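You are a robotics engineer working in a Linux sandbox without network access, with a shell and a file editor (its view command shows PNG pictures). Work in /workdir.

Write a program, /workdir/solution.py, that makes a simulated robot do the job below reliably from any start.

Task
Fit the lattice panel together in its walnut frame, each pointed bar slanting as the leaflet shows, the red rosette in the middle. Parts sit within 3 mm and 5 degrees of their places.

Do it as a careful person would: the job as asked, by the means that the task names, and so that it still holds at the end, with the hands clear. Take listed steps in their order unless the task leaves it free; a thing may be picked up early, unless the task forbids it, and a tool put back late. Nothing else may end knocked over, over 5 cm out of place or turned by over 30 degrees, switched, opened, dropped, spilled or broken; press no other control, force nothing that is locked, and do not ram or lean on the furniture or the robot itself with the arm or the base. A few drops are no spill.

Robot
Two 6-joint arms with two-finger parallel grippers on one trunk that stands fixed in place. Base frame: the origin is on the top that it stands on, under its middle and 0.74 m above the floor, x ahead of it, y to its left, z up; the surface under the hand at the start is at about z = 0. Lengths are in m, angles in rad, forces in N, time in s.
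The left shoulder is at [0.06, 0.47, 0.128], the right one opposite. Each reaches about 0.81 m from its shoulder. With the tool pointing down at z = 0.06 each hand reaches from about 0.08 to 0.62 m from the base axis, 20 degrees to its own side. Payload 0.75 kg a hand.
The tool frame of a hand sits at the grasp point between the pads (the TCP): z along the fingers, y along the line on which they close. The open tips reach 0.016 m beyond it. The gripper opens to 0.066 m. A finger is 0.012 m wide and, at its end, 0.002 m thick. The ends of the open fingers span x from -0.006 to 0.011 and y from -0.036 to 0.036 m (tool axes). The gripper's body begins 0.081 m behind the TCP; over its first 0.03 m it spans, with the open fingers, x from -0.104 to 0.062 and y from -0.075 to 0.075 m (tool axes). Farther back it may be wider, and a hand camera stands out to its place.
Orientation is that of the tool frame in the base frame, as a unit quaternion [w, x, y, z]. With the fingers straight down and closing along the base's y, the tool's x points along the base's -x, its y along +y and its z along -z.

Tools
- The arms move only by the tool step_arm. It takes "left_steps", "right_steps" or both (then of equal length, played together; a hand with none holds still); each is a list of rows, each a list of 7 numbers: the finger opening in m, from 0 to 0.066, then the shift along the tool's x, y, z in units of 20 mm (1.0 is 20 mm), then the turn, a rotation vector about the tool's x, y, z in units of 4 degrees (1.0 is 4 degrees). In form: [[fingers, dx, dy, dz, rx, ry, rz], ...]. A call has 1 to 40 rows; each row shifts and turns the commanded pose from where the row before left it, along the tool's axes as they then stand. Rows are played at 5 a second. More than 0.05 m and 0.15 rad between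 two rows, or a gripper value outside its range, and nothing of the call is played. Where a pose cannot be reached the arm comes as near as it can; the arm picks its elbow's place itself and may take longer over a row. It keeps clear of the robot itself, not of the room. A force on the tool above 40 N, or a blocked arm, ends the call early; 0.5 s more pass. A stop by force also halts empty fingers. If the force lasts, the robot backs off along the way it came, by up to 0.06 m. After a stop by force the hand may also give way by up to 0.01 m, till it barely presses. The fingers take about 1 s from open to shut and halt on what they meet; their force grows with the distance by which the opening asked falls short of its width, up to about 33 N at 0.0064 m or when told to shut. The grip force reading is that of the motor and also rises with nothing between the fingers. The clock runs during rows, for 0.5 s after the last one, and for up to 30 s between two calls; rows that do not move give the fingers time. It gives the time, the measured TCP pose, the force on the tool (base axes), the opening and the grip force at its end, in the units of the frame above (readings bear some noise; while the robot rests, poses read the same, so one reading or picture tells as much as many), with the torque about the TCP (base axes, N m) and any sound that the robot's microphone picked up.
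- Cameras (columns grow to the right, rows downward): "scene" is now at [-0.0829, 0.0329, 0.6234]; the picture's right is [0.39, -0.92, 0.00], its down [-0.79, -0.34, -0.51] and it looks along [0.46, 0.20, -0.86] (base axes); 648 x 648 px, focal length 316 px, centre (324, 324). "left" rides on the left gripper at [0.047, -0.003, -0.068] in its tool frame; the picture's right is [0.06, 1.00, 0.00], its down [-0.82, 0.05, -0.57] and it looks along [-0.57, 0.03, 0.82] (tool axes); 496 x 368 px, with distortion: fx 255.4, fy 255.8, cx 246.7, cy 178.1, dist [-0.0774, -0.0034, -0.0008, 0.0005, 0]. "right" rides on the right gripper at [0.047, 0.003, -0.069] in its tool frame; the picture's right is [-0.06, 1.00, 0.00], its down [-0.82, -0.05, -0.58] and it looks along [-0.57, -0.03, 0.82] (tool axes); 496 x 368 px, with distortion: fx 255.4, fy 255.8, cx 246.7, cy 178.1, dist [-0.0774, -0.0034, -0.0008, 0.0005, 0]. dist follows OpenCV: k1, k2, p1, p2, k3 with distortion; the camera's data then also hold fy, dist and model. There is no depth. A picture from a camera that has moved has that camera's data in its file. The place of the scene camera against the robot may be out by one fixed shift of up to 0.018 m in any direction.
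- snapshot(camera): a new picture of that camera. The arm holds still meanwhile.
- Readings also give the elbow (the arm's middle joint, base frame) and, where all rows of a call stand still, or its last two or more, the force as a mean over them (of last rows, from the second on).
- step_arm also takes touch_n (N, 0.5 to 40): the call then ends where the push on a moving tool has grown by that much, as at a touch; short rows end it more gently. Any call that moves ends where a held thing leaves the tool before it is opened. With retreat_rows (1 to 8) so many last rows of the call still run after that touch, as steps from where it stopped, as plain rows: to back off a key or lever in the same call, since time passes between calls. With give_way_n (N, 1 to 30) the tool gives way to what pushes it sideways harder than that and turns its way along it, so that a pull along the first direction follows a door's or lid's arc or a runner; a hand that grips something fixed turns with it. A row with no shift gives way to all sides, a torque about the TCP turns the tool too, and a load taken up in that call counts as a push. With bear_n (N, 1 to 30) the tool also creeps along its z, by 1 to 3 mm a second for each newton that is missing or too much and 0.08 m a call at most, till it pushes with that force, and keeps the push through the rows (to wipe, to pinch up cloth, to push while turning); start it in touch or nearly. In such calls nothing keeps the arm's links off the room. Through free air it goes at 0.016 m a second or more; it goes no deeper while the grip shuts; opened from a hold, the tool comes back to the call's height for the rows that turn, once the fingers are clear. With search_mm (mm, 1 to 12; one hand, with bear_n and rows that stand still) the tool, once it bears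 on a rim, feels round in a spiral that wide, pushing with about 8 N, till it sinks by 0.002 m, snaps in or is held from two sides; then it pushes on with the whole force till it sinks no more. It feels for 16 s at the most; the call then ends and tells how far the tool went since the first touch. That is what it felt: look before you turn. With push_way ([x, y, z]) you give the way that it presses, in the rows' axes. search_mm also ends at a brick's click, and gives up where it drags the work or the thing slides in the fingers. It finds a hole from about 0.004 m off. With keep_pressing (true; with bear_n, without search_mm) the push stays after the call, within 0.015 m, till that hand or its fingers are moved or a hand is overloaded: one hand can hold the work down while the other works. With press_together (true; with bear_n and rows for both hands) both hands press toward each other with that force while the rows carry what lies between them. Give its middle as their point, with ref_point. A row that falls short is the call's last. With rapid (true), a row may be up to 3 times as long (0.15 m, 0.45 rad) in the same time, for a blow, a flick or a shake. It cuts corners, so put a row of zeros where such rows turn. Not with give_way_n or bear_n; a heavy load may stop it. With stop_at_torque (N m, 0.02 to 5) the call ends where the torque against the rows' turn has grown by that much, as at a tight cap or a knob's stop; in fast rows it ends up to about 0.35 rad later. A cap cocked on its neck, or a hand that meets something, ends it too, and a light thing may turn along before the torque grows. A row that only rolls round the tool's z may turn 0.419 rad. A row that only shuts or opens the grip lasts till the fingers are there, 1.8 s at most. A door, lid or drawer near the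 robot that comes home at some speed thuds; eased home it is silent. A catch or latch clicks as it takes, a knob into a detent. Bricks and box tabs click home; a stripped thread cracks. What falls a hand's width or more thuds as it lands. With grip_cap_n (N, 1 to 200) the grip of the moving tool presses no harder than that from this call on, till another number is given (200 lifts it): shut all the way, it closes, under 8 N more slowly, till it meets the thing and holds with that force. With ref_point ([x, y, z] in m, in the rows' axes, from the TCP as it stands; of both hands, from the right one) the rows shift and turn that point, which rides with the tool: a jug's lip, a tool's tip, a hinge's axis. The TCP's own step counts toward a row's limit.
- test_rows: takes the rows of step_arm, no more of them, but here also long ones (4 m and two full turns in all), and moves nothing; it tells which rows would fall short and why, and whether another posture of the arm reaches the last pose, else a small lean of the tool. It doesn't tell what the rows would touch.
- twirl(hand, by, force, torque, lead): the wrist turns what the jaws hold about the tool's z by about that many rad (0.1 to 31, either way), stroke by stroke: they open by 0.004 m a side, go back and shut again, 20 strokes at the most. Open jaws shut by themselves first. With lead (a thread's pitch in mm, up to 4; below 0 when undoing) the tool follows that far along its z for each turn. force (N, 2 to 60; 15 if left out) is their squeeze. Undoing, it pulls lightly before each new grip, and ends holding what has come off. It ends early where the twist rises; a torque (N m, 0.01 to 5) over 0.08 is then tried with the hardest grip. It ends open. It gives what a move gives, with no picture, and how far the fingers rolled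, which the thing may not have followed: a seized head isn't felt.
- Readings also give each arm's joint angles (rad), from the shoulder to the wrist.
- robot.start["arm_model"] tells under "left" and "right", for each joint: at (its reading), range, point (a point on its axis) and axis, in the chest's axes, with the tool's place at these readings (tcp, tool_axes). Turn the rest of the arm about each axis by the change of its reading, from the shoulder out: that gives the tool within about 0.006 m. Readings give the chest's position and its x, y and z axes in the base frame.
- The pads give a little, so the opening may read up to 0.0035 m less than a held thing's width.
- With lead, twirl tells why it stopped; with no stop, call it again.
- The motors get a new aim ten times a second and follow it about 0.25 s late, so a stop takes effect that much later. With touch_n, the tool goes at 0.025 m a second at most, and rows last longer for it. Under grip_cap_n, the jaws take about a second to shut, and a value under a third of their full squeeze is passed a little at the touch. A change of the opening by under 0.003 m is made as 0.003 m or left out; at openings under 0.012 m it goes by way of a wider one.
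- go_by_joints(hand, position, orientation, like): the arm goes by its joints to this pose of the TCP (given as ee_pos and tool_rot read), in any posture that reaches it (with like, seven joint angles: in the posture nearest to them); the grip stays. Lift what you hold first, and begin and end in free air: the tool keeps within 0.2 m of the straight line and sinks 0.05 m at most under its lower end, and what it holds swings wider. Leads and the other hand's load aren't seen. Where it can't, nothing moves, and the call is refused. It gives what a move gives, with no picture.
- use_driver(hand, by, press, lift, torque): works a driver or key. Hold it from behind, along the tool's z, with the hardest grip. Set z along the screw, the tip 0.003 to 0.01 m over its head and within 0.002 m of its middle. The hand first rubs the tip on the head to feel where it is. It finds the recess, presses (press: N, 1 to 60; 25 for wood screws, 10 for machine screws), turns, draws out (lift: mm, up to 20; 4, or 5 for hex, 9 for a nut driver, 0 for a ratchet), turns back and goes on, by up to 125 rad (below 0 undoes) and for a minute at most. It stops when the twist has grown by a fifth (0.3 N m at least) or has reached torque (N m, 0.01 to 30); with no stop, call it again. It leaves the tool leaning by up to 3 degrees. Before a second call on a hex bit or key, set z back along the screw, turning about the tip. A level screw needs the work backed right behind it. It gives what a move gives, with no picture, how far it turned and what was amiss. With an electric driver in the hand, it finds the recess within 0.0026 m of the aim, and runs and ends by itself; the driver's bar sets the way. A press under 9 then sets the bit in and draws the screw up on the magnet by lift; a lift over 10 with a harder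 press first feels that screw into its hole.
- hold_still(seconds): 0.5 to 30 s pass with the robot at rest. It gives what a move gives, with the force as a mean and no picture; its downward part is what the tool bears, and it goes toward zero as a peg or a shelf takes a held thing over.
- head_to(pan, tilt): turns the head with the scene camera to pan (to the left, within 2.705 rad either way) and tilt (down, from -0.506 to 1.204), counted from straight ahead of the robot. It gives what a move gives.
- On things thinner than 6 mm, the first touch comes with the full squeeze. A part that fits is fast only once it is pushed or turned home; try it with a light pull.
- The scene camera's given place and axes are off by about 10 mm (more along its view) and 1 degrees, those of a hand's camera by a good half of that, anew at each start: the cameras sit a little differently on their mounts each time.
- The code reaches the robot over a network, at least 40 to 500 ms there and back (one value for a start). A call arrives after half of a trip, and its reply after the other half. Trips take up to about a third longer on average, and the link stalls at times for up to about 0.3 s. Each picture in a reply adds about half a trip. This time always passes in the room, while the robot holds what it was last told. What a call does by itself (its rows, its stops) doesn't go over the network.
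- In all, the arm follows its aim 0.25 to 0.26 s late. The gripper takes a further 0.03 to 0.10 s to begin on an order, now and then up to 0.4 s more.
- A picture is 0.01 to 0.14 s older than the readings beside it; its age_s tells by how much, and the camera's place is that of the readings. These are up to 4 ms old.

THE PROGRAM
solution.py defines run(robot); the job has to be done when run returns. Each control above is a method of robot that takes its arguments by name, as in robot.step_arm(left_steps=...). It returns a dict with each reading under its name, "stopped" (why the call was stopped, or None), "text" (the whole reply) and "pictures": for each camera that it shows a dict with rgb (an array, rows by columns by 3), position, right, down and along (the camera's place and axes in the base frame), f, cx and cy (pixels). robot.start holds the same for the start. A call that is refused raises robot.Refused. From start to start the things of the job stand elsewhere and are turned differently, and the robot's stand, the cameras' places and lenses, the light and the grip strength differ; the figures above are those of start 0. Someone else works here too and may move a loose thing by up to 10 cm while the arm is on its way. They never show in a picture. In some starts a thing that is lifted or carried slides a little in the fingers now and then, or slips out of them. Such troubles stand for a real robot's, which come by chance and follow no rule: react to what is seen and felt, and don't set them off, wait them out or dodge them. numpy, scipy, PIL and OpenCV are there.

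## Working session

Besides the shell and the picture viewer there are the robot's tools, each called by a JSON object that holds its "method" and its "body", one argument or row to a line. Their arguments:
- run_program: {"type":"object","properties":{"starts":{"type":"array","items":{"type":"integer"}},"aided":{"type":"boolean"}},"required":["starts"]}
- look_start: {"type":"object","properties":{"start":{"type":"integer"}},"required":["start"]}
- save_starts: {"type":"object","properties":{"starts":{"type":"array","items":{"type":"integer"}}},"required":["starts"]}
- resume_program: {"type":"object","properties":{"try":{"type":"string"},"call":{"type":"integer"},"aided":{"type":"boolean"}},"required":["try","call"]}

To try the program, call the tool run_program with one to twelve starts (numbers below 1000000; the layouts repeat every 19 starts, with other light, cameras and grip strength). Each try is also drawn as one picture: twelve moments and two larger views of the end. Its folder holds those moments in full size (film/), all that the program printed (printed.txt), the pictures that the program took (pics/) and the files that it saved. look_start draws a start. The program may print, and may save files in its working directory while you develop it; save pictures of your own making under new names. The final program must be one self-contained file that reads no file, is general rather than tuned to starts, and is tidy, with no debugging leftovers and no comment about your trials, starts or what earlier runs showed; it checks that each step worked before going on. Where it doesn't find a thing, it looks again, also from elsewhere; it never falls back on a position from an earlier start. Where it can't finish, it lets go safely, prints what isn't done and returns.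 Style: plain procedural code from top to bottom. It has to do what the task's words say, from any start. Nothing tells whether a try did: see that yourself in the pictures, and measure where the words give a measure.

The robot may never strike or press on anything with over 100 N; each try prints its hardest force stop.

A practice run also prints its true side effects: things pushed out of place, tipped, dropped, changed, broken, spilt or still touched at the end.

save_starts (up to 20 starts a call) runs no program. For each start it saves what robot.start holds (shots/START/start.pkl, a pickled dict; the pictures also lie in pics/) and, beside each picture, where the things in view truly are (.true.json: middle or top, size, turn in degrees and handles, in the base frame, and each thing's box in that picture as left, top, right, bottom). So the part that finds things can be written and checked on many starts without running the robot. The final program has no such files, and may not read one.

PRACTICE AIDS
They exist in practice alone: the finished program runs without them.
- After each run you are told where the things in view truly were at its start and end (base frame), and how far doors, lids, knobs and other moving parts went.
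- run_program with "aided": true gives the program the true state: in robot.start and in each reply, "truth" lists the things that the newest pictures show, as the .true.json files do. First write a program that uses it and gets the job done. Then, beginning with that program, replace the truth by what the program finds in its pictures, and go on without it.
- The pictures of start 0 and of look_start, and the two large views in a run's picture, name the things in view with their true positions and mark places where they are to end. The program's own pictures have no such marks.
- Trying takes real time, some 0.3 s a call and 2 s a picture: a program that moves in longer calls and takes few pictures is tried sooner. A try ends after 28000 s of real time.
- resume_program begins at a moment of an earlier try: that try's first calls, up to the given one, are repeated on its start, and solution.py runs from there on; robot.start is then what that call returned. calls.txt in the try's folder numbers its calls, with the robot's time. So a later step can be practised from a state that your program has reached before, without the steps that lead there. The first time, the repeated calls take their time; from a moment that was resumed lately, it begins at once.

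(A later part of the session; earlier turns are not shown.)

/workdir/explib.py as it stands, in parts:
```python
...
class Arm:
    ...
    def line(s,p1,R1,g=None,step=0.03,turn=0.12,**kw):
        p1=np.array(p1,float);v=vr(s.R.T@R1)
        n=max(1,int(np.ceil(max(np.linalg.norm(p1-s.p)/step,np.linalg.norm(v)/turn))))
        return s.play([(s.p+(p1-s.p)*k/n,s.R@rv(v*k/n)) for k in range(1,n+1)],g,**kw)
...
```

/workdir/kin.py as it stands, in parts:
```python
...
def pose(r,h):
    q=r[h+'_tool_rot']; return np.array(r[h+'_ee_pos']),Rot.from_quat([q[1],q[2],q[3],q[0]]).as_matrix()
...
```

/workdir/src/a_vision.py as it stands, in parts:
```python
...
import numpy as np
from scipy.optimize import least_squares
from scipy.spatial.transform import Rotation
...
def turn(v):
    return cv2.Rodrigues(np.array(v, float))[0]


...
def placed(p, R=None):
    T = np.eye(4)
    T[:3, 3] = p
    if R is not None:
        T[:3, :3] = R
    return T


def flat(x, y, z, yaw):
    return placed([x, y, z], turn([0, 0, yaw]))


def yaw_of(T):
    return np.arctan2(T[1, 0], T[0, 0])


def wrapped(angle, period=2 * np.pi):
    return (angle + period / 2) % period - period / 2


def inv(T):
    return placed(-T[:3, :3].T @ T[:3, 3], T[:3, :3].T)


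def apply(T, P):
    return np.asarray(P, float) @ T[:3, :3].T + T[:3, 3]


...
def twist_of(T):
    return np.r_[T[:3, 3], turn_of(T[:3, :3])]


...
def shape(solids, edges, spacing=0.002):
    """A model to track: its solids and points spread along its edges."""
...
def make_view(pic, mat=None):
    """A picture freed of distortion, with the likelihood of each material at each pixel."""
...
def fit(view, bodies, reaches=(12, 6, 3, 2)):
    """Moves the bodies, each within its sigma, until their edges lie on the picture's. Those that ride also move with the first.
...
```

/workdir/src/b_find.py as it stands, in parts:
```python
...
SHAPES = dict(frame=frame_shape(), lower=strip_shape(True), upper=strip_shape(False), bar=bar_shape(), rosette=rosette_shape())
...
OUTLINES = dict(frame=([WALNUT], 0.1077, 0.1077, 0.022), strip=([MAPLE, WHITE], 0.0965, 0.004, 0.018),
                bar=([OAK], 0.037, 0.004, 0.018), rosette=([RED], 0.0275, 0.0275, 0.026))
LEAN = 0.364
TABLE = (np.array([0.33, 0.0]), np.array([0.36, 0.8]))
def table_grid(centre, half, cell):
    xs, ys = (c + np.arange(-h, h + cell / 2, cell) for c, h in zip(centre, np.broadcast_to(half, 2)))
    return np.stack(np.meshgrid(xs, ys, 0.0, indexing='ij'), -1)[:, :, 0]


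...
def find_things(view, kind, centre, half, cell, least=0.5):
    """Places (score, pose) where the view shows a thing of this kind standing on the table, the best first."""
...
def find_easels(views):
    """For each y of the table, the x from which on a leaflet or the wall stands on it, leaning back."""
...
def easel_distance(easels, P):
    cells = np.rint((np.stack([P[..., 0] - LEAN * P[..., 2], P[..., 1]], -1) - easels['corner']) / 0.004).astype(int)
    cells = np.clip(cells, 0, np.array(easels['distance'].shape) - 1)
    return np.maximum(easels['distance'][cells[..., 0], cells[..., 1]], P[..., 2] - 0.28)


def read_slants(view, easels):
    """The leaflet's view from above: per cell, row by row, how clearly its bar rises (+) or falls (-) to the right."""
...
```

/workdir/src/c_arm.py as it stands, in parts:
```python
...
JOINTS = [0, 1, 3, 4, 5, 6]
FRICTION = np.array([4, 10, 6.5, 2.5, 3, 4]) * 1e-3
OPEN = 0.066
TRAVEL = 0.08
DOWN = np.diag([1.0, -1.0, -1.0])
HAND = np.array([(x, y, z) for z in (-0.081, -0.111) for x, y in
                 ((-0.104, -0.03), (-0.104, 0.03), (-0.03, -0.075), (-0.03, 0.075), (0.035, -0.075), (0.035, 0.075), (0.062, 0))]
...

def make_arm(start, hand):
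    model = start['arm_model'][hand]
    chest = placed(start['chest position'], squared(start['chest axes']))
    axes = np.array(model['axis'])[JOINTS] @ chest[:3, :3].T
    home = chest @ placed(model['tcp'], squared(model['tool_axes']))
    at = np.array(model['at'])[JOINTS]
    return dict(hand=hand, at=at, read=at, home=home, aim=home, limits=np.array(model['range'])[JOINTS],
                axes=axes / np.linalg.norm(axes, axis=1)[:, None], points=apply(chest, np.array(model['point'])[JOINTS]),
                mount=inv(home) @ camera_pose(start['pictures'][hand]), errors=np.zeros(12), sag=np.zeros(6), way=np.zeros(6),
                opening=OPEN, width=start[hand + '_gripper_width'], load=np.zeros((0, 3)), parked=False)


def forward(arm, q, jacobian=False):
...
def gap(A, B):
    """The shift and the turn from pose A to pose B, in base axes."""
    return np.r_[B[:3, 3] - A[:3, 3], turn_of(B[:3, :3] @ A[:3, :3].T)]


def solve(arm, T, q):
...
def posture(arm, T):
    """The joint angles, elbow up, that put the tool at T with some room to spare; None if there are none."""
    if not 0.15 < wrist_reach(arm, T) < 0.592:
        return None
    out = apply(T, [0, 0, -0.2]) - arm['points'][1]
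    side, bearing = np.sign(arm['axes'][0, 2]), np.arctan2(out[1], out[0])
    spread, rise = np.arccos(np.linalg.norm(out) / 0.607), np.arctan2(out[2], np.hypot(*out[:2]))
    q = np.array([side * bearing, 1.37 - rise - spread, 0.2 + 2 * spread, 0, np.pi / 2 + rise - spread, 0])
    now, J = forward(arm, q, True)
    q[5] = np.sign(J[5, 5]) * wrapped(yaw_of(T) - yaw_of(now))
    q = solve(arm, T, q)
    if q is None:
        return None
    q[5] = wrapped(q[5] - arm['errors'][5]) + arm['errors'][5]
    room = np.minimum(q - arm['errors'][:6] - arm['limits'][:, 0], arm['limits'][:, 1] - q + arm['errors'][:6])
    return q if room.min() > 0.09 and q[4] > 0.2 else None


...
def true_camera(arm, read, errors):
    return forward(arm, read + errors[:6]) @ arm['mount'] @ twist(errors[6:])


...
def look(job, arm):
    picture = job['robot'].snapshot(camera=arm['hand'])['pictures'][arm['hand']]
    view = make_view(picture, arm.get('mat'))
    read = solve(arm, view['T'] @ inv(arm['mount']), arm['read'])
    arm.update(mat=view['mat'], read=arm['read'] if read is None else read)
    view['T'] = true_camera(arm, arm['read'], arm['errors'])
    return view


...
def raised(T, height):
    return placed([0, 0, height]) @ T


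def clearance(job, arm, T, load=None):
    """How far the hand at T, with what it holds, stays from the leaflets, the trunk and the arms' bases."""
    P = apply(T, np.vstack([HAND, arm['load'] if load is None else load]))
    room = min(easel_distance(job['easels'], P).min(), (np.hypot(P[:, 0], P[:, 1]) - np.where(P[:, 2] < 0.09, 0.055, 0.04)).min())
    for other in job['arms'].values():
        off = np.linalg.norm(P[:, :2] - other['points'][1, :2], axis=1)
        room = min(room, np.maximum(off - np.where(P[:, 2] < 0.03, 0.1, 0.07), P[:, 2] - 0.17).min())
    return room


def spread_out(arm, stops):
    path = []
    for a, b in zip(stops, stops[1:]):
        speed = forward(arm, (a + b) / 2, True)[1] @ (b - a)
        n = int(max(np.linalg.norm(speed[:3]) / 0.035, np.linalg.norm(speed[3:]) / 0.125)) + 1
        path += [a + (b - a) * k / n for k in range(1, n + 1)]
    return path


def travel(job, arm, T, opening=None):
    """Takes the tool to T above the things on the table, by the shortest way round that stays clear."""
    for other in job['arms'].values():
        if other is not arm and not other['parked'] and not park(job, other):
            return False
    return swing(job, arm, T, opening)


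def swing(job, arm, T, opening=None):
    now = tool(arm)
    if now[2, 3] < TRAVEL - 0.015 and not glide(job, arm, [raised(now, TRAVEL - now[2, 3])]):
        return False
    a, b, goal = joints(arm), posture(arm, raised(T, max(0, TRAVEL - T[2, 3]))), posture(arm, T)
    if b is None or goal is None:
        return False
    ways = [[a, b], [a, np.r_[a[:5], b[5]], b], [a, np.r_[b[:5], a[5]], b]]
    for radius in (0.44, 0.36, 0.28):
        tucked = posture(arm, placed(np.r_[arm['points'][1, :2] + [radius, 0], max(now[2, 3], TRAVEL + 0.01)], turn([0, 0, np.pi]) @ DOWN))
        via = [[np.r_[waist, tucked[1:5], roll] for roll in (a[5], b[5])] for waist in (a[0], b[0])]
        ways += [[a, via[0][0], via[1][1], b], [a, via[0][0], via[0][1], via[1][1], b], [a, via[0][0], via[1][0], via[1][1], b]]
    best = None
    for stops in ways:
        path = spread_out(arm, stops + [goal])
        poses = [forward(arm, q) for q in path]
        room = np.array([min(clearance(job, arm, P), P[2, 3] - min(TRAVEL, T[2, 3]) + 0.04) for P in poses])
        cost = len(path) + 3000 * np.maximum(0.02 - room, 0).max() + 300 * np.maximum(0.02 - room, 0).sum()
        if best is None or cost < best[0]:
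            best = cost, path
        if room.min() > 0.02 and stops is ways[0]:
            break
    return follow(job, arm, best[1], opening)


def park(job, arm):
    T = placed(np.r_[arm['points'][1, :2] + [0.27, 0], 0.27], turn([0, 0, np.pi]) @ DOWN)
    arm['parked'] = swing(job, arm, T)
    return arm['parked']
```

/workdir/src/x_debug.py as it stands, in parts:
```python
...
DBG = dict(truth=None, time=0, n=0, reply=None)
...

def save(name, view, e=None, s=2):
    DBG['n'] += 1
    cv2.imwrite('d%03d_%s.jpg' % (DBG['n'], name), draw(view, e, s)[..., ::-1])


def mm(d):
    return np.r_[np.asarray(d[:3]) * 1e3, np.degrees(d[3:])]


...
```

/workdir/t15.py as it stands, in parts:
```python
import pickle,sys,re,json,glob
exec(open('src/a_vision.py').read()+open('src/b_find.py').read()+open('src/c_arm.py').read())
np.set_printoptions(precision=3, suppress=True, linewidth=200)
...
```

```bash
cd /workdir; mkdir -p old; cp -r src old/src1; python3 - <<'E'
import re
s=open('src/c_arm.py').read()
s=s.replace("FRICTION = np.array([4, 10, 6.5, 2.5, 3, 4]) * 1e-3","FRICTION = np.array([4, 9, 5.5, 3, 3, 4.5]) * 1e-3")
a=s.index("HAND = np.array("); b=s.index("def make_arm")
s=s[:a]+'''WAIST = 1.335
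BODY = np.array([(x, y, z) for z in (-0.081, -0.111) for x, y in
                 ((-0.104, -0.03), (-0.104, 0.03), (-0.03, -0.075), (-0.03, 0.075), (0.035, -0.075), (0.035, 0), (0.035, 0.075))]
                + [(-0.104, 0, -0.15), (0, -0.075, -0.081), (0, 0.075, -0.081)]
                + [(x, y, -0.2) for x in (-0.035, 0.035) for y in (-0.035, 0.035)])
CAMERA = np.array([(x, y, z) for x, z in ((0.064, -0.056), (0.075, -0.078)) for y in (-0.022, 0.022)])
FINGERS = np.array([(0, y, z) for y, z in ((-0.02, 0.012), (0.02, 0.012), (-0.045, -0.04), (0.045, -0.04))])


'''+s[b:]
s=s.replace("""    return q if room.min() > 0.09 and q[4] > 0.2 else None""","""    return q if room.min() > 0.09 and q[4] > 0.2 and abs(q[0] - arm['errors'][0]) < WAIST + 0.01 else None""")
a=s.index("def clearance"); b=s.index("def spread_out")
s=s[:a]+'''def carried(Ts, points):
    return np.einsum('...ij,nj->...ni', Ts[..., :3, :3], points) + Ts[..., None, :3, 3]


def clearance(job, Ts, load):
    """How far a hand at each of these poses, with what it holds, stays from the leaflets, the trunk and the arms' bases."""
    P = carried(Ts, np.vstack([BODY, FINGERS, CAMERA, load]))
    room = np.minimum(easel_distance(job['easels'], P), np.hypot(P[..., 0], P[..., 1]) - np.where(P[..., 2] < 0.03, 0.05, 0.035))
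    radius = np.repeat([0.088, 0.088, 0.06, 0.07], [len(BODY), len(FINGERS), len(CAMERA), len(load)])
    for arm in job['arms'].values():
        off = np.linalg.norm(P[..., :2] - arm['points'][1, :2], axis=-1)
        room = np.minimum(room, np.maximum(off - radius, P[..., 2] - 0.22))
    return room.min(-1)


def strain(job, arm, Ts):
    """How awkward each of these working poses and the way down to it are: 0 if easy, infinite if out of reach."""
    above = Ts.copy()
    above[..., 2, 3] = np.maximum(above[..., 2, 3], TRAVEL)
    both = np.stack([Ts, above])
    out = carried(both, [[0, 0, -0.2]])[..., 0, :] - arm['points'][1]
    reach, bearing = np.linalg.norm(out, axis=-1), np.arctan2(out[0, ..., 1], out[0, ..., 0])
    waist = np.abs(bearing - np.sign(arm['axes'][0, 2]) * arm['errors'][0])
    roll = np.abs(wrapped(np.arctan2(Ts[..., 1, 0], Ts[..., 0, 0]) - bearing - np.pi))
    room = clearance(job, both, NOTHING).min(0)
    low = carried(Ts, np.vstack([BODY, CAMERA]))[..., 2].min(-1)
    margins = np.stack([(0.59 - reach.max(0)) / 0.04, (reach.min(0) - 0.155) / 0.03, (WAIST - waist) / 0.05, (2.7 - roll) / 0.3,
                        (room - 0.008) / 0.03, (low - 0.022) / 0.025])
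    return np.where(margins.min(0) > 0, 6 * (np.maximum(1 - margins, 0) ** 2).sum(0), np.inf)


'''+s[b:]
s=s.replace("load=np.zeros((0, 3))","load=NOTHING").replace("WAIST = 1.335\n","WAIST = 1.335\nNOTHING = np.zeros((0, 3))\n")
s=s.replace("""        poses = [forward(arm, q) for q in path]
        room = np.array([min(clearance(job, arm, P), P[2, 3] - min(TRAVEL, T[2, 3]) + 0.04) for P in poses])
""","""        poses = np.array([forward(arm, q) for q in path])
        room = np.minimum(clearance(job, poses, arm['load']), poses[:, 2, 3] - min(TRAVEL, T[2, 3]) + 0.035)
""")
s=s.replace("""    arm['parked'] = swing(job, arm, T)
""","""    arm['parked'] = swing(job, arm, T) or swing(job, arm, T)
""")
# the camera's seat is learnt from the pictures' own data
s=s.replace("""    read = solve(arm, view['T'] @ inv(arm['mount']), arm['read'])
    arm.update(mat=view['mat'], read=arm['read'] if read is None else read)
""","""    read = solve(arm, view['T'] @ inv(arm['mount']), arm['read'])
    arm.update(mat=view['mat'], read=arm['read'] if read is None else read)
""")
open('src/c_arm.py','w').write(s)
E
cat > src/d_survey.py <<'E'


# ---------------------------------------------------------------- looking round and calibrating

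ARM_SIGMA = np.r_[0.012, 0.012, 0.012, 0.03, 0.03, 0.06, 0.006, 0.006, 0.008, 0.01, 0.01, 0.01]
PANS = (0.45, 0.0, -0.45)


def scene_views(job):
    for arm in job['arms'].values():
        if not arm['parked']:
            park(job, arm)
    views = []
    for pan, fix in zip(PANS, job['fixes']):
        job['robot'].head_to(pan=pan, tilt=1.0)
        views.append(make_view(job['robot'].snapshot(camera='scene')['pictures']['scene']))
        views[-1]['T'] = fix @ views[-1]['T']
    return views


def level(T, z=0.0):
    return flat(T[0, 3], T[1, 3], z, yaw_of(T))


def quarter_turn(T, like):
    """The turn by whole right angles that brings T's heading nearest to that of another pose."""
    return flat(0, 0, 0, np.round((yaw_of(like) - yaw_of(T)) / (np.pi / 2)) * np.pi / 2)


def frame_in(view, near, half, cell, least=0.4):
    """The frame as a view of uncertain pose shows it, fitted with full freedom; None if it isn't found."""
    for _, T in find_things(view, 'frame', near, half, cell, least)[:1]:
        body = dict(shape=SHAPES['frame'], T=T, sigma=np.r_[0.02, 0.02, 0.012, 0.04, 0.04, 0.06])
        span = view['f'] * 0.012 / np.linalg.norm(view['T'][:3, 3] - T[:3, 3])
        if fit(view, [body], [max(2, round(span * k)) for k in (1.5, 1, 0.5, 0.25, 0, 0)]) and body['support'] > 0.45 and body['met'] > 40:
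            return body
    return None


def frame_on_table(views):
    found = [f for view in views for f in find_things(view, 'frame', *TABLE, 0.004, 0.35)]
    return max(found, key=lambda f: f[0])[1] if found else None


def adjust(job):
    """Finds the joints' offsets, the cameras' seats and the frame's place that best explain all sightings of the frame.
    False, with nothing changed, if they can't be explained."""
    arms = list(job['arms'].values())
    sigma = np.r_[ARM_SIGMA, ARM_SIGMA, 0.05, 0.05, 0.2]
    guess = job['frame']

    def misfit(z):
        x = z * sigma
        frame = guess @ flat(x[24], x[25], 0, x[26])
        out = [z]
        for k, arm in enumerate(arms):
            for read, seen, whiten in arm['sightings']:
                out.append(whiten @ twist_of(inv(true_camera(arm, read, x[12 * k:12 * k + 12]) @ seen) @ frame))
        return np.concatenate(out)

    result = least_squares(misfit, np.r_[arms[0]['errors'], arms[1]['errors'], 0, 0, 0] / sigma, max_nfev=15)
    note('adjust', [len(arm['sightings']) for arm in arms], 'worst %.1f %.1f' % (np.abs(result.fun[:27]).max(), np.abs(result.fun[27:]).max()))  #D
    if np.abs(result.fun).max() > 4.5:
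        return False
    x = result.x * sigma
    job['frame'] = guess @ flat(x[24], x[25], 0, x[26])
    for k, arm in enumerate(arms):
        arm['errors'] = x[12 * k:12 * k + 12]
    return True


def viewpoint(job, arm, bearing, back, height, aside):
    """A pose from which the hand's camera faces the frame, as near as the arm allows to the one asked for."""
    centre, shoulder = job['frame'][:2, 3], arm['points'][1, :2]
    way = np.arctan2(*(shoulder - centre)[::-1]) + bearing
    wanted = centre + back * np.array([np.cos(way), np.sin(way)])
    spots = table_grid(wanted, 0.2, 0.02).reshape(-1, 3)[:, :2]
    spots = spots[np.linalg.norm(spots - centre, axis=1) > 0.06]
    poses = np.array([flat(*spot, height, np.arctan2(*(spot - centre)[::-1]) + aside) @ placed([0, 0, 0], DOWN) for spot in spots])
    return poses[(strain(job, arm, poses) + np.linalg.norm(spots - wanted, axis=1) / 0.03).argmin()]


def calibrate(job, arm):
    """Looks at the frame from several sides to learn where the hand and its camera truly are. False if the sightings disagree."""
    for stand in ((0, 0.13, 0.16, 0), (-0.8, 0.09, 0.09, -0.3), (-1.6, 0.11, 0.15, 0), (0, 0.07, 0.08, 0.3),
                  (0.8, 0.11, 0.15, 0.3), (1.6, 0.09, 0.09, 0), (0, 0.18, 0.1, -0.3)):
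        if not travel(job, arm, viewpoint(job, arm, *stand), OPEN):
            continue
        view = look(job, arm)
        body = frame_in(view, job['frame'][:2, 3], 0.07, 0.003, 0.25)
        if body is None:
            save('noframe', view)  #D
            continue
        turned = quarter_turn(body['T'], job['frame'])
        cov = np.kron(np.eye(2), turned[:3, :3].T) @ body['cov'] @ np.kron(np.eye(2), turned[:3, :3])
        whiten = np.linalg.inv(np.linalg.cholesky(4 * cov + np.diag(np.r_[[3e-4] * 3, [1.5e-3] * 3] ** 2)))
        arm['sightings'].append((arm['read'], inv(view['T']) @ body['T'] @ turned, whiten))
        if not adjust(job):
            return False
    return len(arm['sightings']) >= 3


def footprint_distance(kind, T, P):
    """How far points lie, seen from above, outside a thing of this kind at T."""
    _, length, width, _ = OUTLINES[SORT[kind]]
    local = np.abs(apply(inv(level(T)), P)[..., :2])
    if kind == 'rosette':
        return np.linalg.norm(local, axis=-1) - length
    off = local - [length, width]
    return np.linalg.norm(np.maximum(off, 0), axis=-1) + np.minimum(off.max(-1), 0)


def list_parts(job, views, least=0.52):
    """What the scene views show of loose parts on the table."""
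    parts = []
    for kind in ('strip', 'bar', 'rosette'):
        found = sorted((f for view in views for f in find_things(view, kind, *TABLE, 0.003, least)), key=lambda f: -f[0])
        for _, T in found:
            same = any(p['kind'] == kind and footprint_distance(kind, p['T'], T[:3, 3]) < 0.011 for p in parts)
            if not same and easel_distance(job['easels'], T[:3, 3]) > 0 and footprint_distance('frame', job['frame'], T[:3, 3]) > 0:
                parts.append(dict(kind=kind, T=T))
    return parts


def survey(job, least=0.52):
    """Finds the frame and the loose parts anew, with both arms out of the way."""
    views = scene_views(job)
    T = frame_on_table(views)
    if T is not None:
        job['frame'] = T @ quarter_turn(T, job['frame'])
    job['parts'] = list_parts(job, views, least)
    note('survey', job['frame'][:2, 3] * 1e3, [p['kind'] for p in job['parts']])  #D


def begin(robot):
    """Finds the frame, calibrates both hands and the scene camera on it, reads the leaflet and lists the parts."""
    job = dict(robot=robot, arms={hand: make_arm(robot.start, hand) for hand in ('left', 'right')}, fixes=[np.eye(4)] * len(PANS),
               easels=find_easels([make_view(robot.start['pictures']['scene'])]), places=[], parts=[], ready=False)
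    DBG['job'] = job  #D
    views = scene_views(job)
    for _ in range(5):
        job.update(easels=find_easels(views), frame=frame_on_table(views))
        for arm in job['arms'].values():
            arm.update(sightings=[], errors=np.zeros(12))
        before = views
        agreed = job['frame'] is not None and all(calibrate(job, arm) for arm in job['arms'].values())
        views = scene_views(job)
        if not agreed:
            continue
        seen = [[frame_in(view, job['frame'][:2, 3], 0.06, 0.003) for view in pair] for pair in zip(before, views)]
        shifts = [gap(a['T'] @ quarter_turn(a['T'], b['T']), b['T']) for a, b in seen if a and b]
        note('shifts', [mm(d) for d in shifts])  #D
        if shifts and min(np.hypot(d[0], d[1]) + 0.1 * abs(d[5]) for d in shifts) < 0.004:
            break
    else:
        return job
    for k, (view, (_, body)) in enumerate(zip(views, seen)):
        if body is not None:
            job['fixes'][k] = job['frame'] @ inv(body['T'] @ quarter_turn(body['T'], job['frame']))
            view['T'] = job['fixes'][k] @ view['T']
    job['easels'] = find_easels(views)
    job['parts'] = list_parts(job, views)
    slants = [s for s in (read_slants(view, job['easels']) for view in views + before) if s is not None]
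    note('slants', len(slants), np.sum(slants, 0).round(1).tolist(), [p['kind'] for p in job['parts']])  #D
    if slants:
        job.update(places=list_places(np.sum(slants, 0)), ready=True)
    return job


def list_places(slants):
    """Where each part belongs, in the frame's axes."""
    places = [('lower', flat(x, 0, 0.0153, np.pi / 2)) for x in (0.032, -0.032)]
    places += [('upper', flat(0, y, 0.0153, 0)) for y in (0.032, -0.032)]
    places += [('rosette', flat(0, 0, 0.0193, np.pi / 4))]
    places += [('bar', flat(0.064 * (1 - r), 0.064 * (1 - c), 0.0153, -np.sign(slants[r, c]) * np.pi / 4))
               for r in range(3) for c in range(3) if (r, c) != (1, 1)]
    return [dict(kind=kind, T=T, done=False) for kind, T in places]
E
python3 - <<'E'
s=open('/workdir/src/b_find.py').read()
s=s.replace("LEAN = 0.364","SORT = dict(frame='frame', strip='strip', lower='strip', upper='strip', bar='bar', rosette='rosette')\nLEAN = 0.364")
open('/workdir/src/b_find.py','w').write(s)
E
cat > src/e_plan.py <<'E'


# ---------------------------------------------------------------- choosing grasps

PITCHES = np.radians([0, 12, -12, 23, -23, 33, -33])
ROLLS = np.radians([0, 10, -10, 20, -20])
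# per sort: where the fingertips take hold, along it and above its middle, their opening, and its tilt on entering the frame
HOLDS = dict(strip=(0.07, -0.004, 0.026, 0.06), bar=(0, -0.004, 0.026, 0.12), rosette=(0, 0.002, OPEN, 0.17))
TIP = placed([0.0035, 0, 0.016])


def grasp(sort, pitch, roll=0.0):
    """The tool's pose in a part's own axes; the camera is over the part's +x end."""
    along, height, opening, _ = HOLDS[sort]
    height += 0.005 * abs(np.sin(pitch)) + (0.5 if sort == 'rosette' else 0.25) * opening * abs(np.sin(roll))
    return placed([along, 0, height], turn([roll, 0, 0]) @ turn([0, pitch, 0]) @ DOWN) @ inv(TIP)


def headings(sort, T, ways):
    """The poses that are the same as T for a part of this sort; a round one is given in so many ways."""
    n = ways if sort == 'rosette' else 2
    return np.array([T @ flat(0, 0, 0, 2 * np.pi * k / n) for k in range(n)])


def free_room(job, P, but=None):
    """How far points on the table lie from the frame and the loose parts."""
    things = [dict(kind='frame', T=job['frame'])] + [p for p in job['parts'] if p is not but]
    return np.min([footprint_distance(t['kind'], t['T'], P) for t in things], axis=0)


def picking(job, arm, part):
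    """The strain of picking a part up, for each pitch of the tool; and the best heading and roll for each."""
    sort = SORT[part['kind']]
    poses = headings(sort, part['T'], 16)
    rolls = ROLLS[:1] if sort == 'rosette' else ROLLS
    Ts = poses[:, None, None] @ np.array([[grasp(sort, pitch, roll) for pitch in PITCHES] for roll in rolls])
    span = HOLDS[sort][2] / 2 + 0.005
    room = free_room(job, carried(Ts, [(x, y, 0.005) for x in (-0.005, 0.012) for y in (-span, span)]), part).min(-1)
    cost = strain(job, arm, Ts) + 8 * np.abs(rolls)[:, None] + np.maximum(0.004 - room, 0) / 0.001
    cost = cost.reshape(-1, len(PITCHES))
    return cost.min(0), [(poses[k // len(rolls)], rolls[k % len(rolls)]) for k in cost.argmin(0)]


def entering(job, arm, place, grasps):
    """The strain of fitting a part into its place, by heading and grasp; and the headings."""
    sort = SORT[place['kind']]
    poses = headings(sort, place['T'], 4)
    stages = np.array([leaning(sort, -0.002, 0, 0.018, 0, 0), leaning(sort, 0.002, 0, 0, HOLDS[sort][3], 0)])
    return strain(job, arm, (job['frame'] @ poses)[None, :, None] @ stages[:, None, None] @ grasps).max(0), poses


def leaning(sort, back, side, sink, tilt, swing):
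    """A part's pose against its seat: the foot of its leading end drawn back, aside and sunk below the strips' tops,
    and the rest tilted up and swung about that foot."""
    length, half = dict(strip=(0.0965, 0.009), bar=(0.039, 0.009), rosette=(0.0195, 0.013))[sort]
    return placed([length - back, side, 0.018 - half - sink], turn([0, 0, swing]) @ turn([0, tilt, 0])) @ placed([-length, 0, half])


def resting_spots(job, part):
    """Poses on the free table where a part could be set down to be gripped anew, and the strain for lack of room at each."""
    sort = SORT[part['kind']]
    _, length, width, height = OUTLINES[sort]
    along = HOLDS[sort][0]
    spots = np.array([flat(x, y, height / 2, yaw) for x in np.arange(0.13, 0.5, 0.025) for y in np.arange(-0.3, 0.31, 0.025)
                      for yaw in np.arange(6) * np.pi / 6])
    reach = 0.036 if sort == 'rosette' else 0.018
    P = carried(spots, [(x, 0, 0) for x in np.linspace(-length, length, 9)] + [(x, y, 0) for x in (-along, along) for y in (-reach, reach)])
    room = np.minimum(free_room(job, P, part), easel_distance(job['easels'], P) - 0.01).min(-1)
    return spots[room > 0.012], np.maximum(0.03 - room[room > 0.012], 0) / 0.005


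def handing_on(job, part, places, arm, grasps):
    """For each grasp, the least strain of setting the part down where some arm can take it on to one of the places, and that pose."""
    sort = SORT[part['kind']]
    spots, cramped = resting_spots(job, part)
    spots = np.stack([spots, spots @ flat(0, 0, 0, np.pi)])
    later = np.array([grasp(sort, pitch) for pitch in PITCHES])
    onward = np.full(spots.shape[1], np.inf)
    for other in job['arms'].values():
        fitting = np.min([entering(job, other, place, later)[0].min(0) for place in places], axis=0) + 4 * np.abs(PITCHES)
        onward = np.minimum(onward, (strain(job, other, spots[:, :, None] @ later).min(0) + fitting).min(-1, initial=np.inf))
    cost = (strain(job, arm, spots[:, :, None] @ grasps) + (onward + cramped)[:, None]).reshape(-1, len(grasps))
    if not len(cost):
        return np.full(len(grasps), np.inf), [None] * len(grasps)
    return cost.min(0), spots.reshape(-1, 4, 4)[cost.argmin(0)]


def next_move(job, places):
    """Which loose part to take next, with which arm and pitch, and for which of the places; None if no part can be reached."""
    kind = places[0]['kind']
    parts = [p for p in job['parts'] if p['kind'] in (kind, SORT[kind])]
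    arms = list(job['arms'].values())
    if not parts:
        return None
    grasps = np.array([grasp(SORT[kind], pitch) for pitch in PITCHES])
    picks = np.array([[picking(job, arm, part)[0] + 4 * np.abs(PITCHES) + 0.5 * arm['parked'] + 5 * part.get('misses', 0)
                       for arm in arms] for part in parts])
    fits = np.array([[entering(job, arm, place, grasps)[0].min(0) for arm in arms] for place in places])
    direct = picks[:, None] + fits[None]
    cost = np.minimum(direct.min((2, 3)), 12 + np.minimum(picks.min((1, 2))[:, None] + fits.min((1, 2)), 1000))
    for i, j in sorted(zip(*linear_sum_assignment(cost)), key=lambda pair: cost[pair]):
        ways, place = direct[i, j], places[j]
        if ways.min() > cost[i, j]:
            relayed = np.array([pick + handing_on(job, parts[i], [place], arm, grasps)[0] for pick, arm in zip(picks[i], arms)])
            if relayed.min() + 4 < ways.min():
                ways = relayed
        if np.isfinite(ways.min()):
            a, p = np.unravel_index(ways.argmin(), ways.shape)
            note('move', kind, parts[i]['T'][:2, 3] * 1e3, '->', place['T'][:2, 3] * 1e3, arms[a]['hand'], 'pitch %.0f' % np.degrees(PITCHES[p]), 'cost %.1f direct %.1f' % (ways.min(), direct[i, j].min()))  #D
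            return dict(part=parts[i], arm=arms[a], pitch=p, place=place, direct=ways.min() == direct[i, j].min())
    return None
E
sed -i 's/from scipy.optimize import least_squares/from scipy.optimize import least_squares, linear_sum_assignment/' src/a_vision.py
cat > t16.py <<'E'
import pickle,sys,re,json,glob,time
exec(''.join(open('src/%s.py'%f).read() for f in 'a_vision b_find c_arm d_survey e_plan x_debug'.split()))
from t15 import things
def note(*a): pass
for s in ([int(x) for x in sys.argv[1:]] or range(19)):
    st=pickle.load(open(f'shots/{s}/start.pkl','rb'))
    job=dict(arms={h:make_arm(st,h) for h in ('left','right')},easels=find_easels([make_view(st['pictures']['scene'])]),parts=[])
    for t in things(s):
        c=t['centre']
        if 'lattice frame' in t['name']: job['frame']=flat(*c[:2],0,wrapped(np.radians(t['yaw']),np.pi/2))
        for k,n in (('maple',None),('oak bar','bar'),('rosette','rosette')):
            if k in t['name']: job['parts'].append(dict(kind=n or ('lower' if t['tilt']<90 else 'upper'),T=flat(*c,np.radians(t['yaw']))))
    job['places']=list_places(np.array([[1,1,-1],[-1,0,-1],[-1,1,1]]))
    t0=time.time(); line=[]
    for kind in ('lower','upper','rosette','bar'):
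        for n in range(20):
            places=[p for p in job['places'] if p['kind']==kind and not p['done']]
            if not places: break
            m=next_move(job,places)
            if m is None: line.append('NONE(%s %s)'%(kind,[p['T'][:2,3]*1e3 for p in job['parts'] if p['kind']==kind])); break
            arm,part=m['arm'],m['part']; sort=SORT[kind]
            c,o=picking(job,arm,part); P,roll=o[m['pitch']]; G=grasp(sort,PITCHES[m['pitch']])
            Ts=[P@grasp(sort,PITCHES[m['pitch']],roll)]
            if m['direct']:
                e,poses=entering(job,arm,m['place'],G[None]); Ts.append(job['frame']@poses[e.argmin()]@G); m['place']['done']=True; job['parts']=[p for p in job['parts'] if p is not part]; e=e.min()
            else:
                e,spot=handing_on(job,part,[m['place']],arm,G[None]); part['T']=spot[0]; Ts.append(spot[0]@G); e=e[0]
            bad=any(posture(arm,T) is None or posture(arm,raised(T,TRAVEL-T[2,3])) is None for T in Ts)
            line.append('%s%s%s%s%s%s'%(kind[0],arm['hand'][0].upper(),'p%.0f'%np.degrees(PITCHES[m['pitch']]) if m['pitch'] else '','r%.0f'%np.degrees(roll) if roll else '','' if m['direct'] else '>',' IK!' if bad else '')+('(%.0f,%.0f)'%(c[m['pitch']],e) if c[m['pitch']]+e>2 else ''))
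    print(s,'%.0fs'%(time.time()-t0),*line)
E
sed -i 's/^def save(name/def note(*a):\n    print("%4.0f" % DBG["time"], *a)\n\n\ndef save(name/' src/x_debug.py; python3 t16.py
```

```text
0 6s lL lLp-12 uL uL rL bL bL bLr10 bLp23 bLr10 bRp33(1,2) bR> bL bR> bL
1 3s lL lL uL uLp-12 rL bL bLp12 bLp23 bRp23 bLp33 IK! bRp33(1,1) bRp33(1,5) bR> bL
2 2s lLp12 lLp12 uLp12 uL> uR rLp33 bR bR bR bR bR bR bLp23 bRp-12r-20(3,0)
3 0s lL lRr-10 uL uLp12 rLp12 bR bR bR bR bRp12 bRp23 bRp23r-10(1,5) bLp33r20(9,0)
4 3s lL lL uL uL rLp-12 bLp-12 bRp23 bLp23 bLp12r20(3,0) bRp33 bRp23(0,3) bLp-23r-20(3,0) bR> bL
5 0s lL lL uL uL rL bL bR bR bR bRp23 bRp23 bLr20(3,0) bLp33
6 0s lL lL uL uL rL bRp12 bRp-12 bLp-12 bRp23 bLp23 bLp33 bRp33(1,2) bRp33(1,3)
7 0s lL lL uL uL rL bR bRp12 bRp23 bLp23 bLr20(3,0) bRp23(0,3) bRp33(1,3) bRp33(1,5)
8 0s lL lL uL uL rL bL bR bRp23 bLr-10(2,0) bRp23 bRp23 bRp12r-10(3,0) bRp33(2,1)
9 2s lL lRp12 uLp-12 uL> uRp12 rLp12 bR bR bR bR bR bRp12 bRp-12 bRp-23r10(3,4)
10 0s lL lL uL uL rL bR bRp12 bLp-12 bRp23 bRp23 bRp23 bLp12r20(3,0) bLp33r10(4,0)
11 0s lL lL uL uL rL bLp-12 bLp-12 bLp23 bRp23 bLp33 bRp33(3,0) bRp23(1,3) bLp33r20(9,0)
12 0s lL lL uLp-12 uLp-23 rL bL bLp12 bLp12 bLp23 bLp23r10 bRp33 bRp23(0,3) bRp23r20(4,0)
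13 0s lL lL uL uL rL bL bR bR bRp12 bRp12 bRp23 bRp33 bLp33
14 0s lL lL uL uL rL bR bRp12 bLp12 bRp23 bRp23 bRp23 bRp33 bLp12r-20(5,0)
15 6s lL lL uL uL rLp-12 bL bLp-23 bLp-23r10(2,0) bRp33 bRp33(2,3) bLp-23r20(7,0) bR> bL bR> bL
16 0s lL lL uL uL rL bR bR bLp12 bRp12 bRp23 bLp23r10 bRp33 IK! bRp33 IK!(1,1)
17 6s lL lR uL uL rLp-12 bR bR bRp12 bRp-23 bRp23 bRp33 bRp-12> bL bR> bLp12
18 0s lL lL uL uL rLp12 bR bRp-12 bRp12 bRp23 bLp23 bRp23 bRr-20(3,0) bLp23r20(4,0)
```

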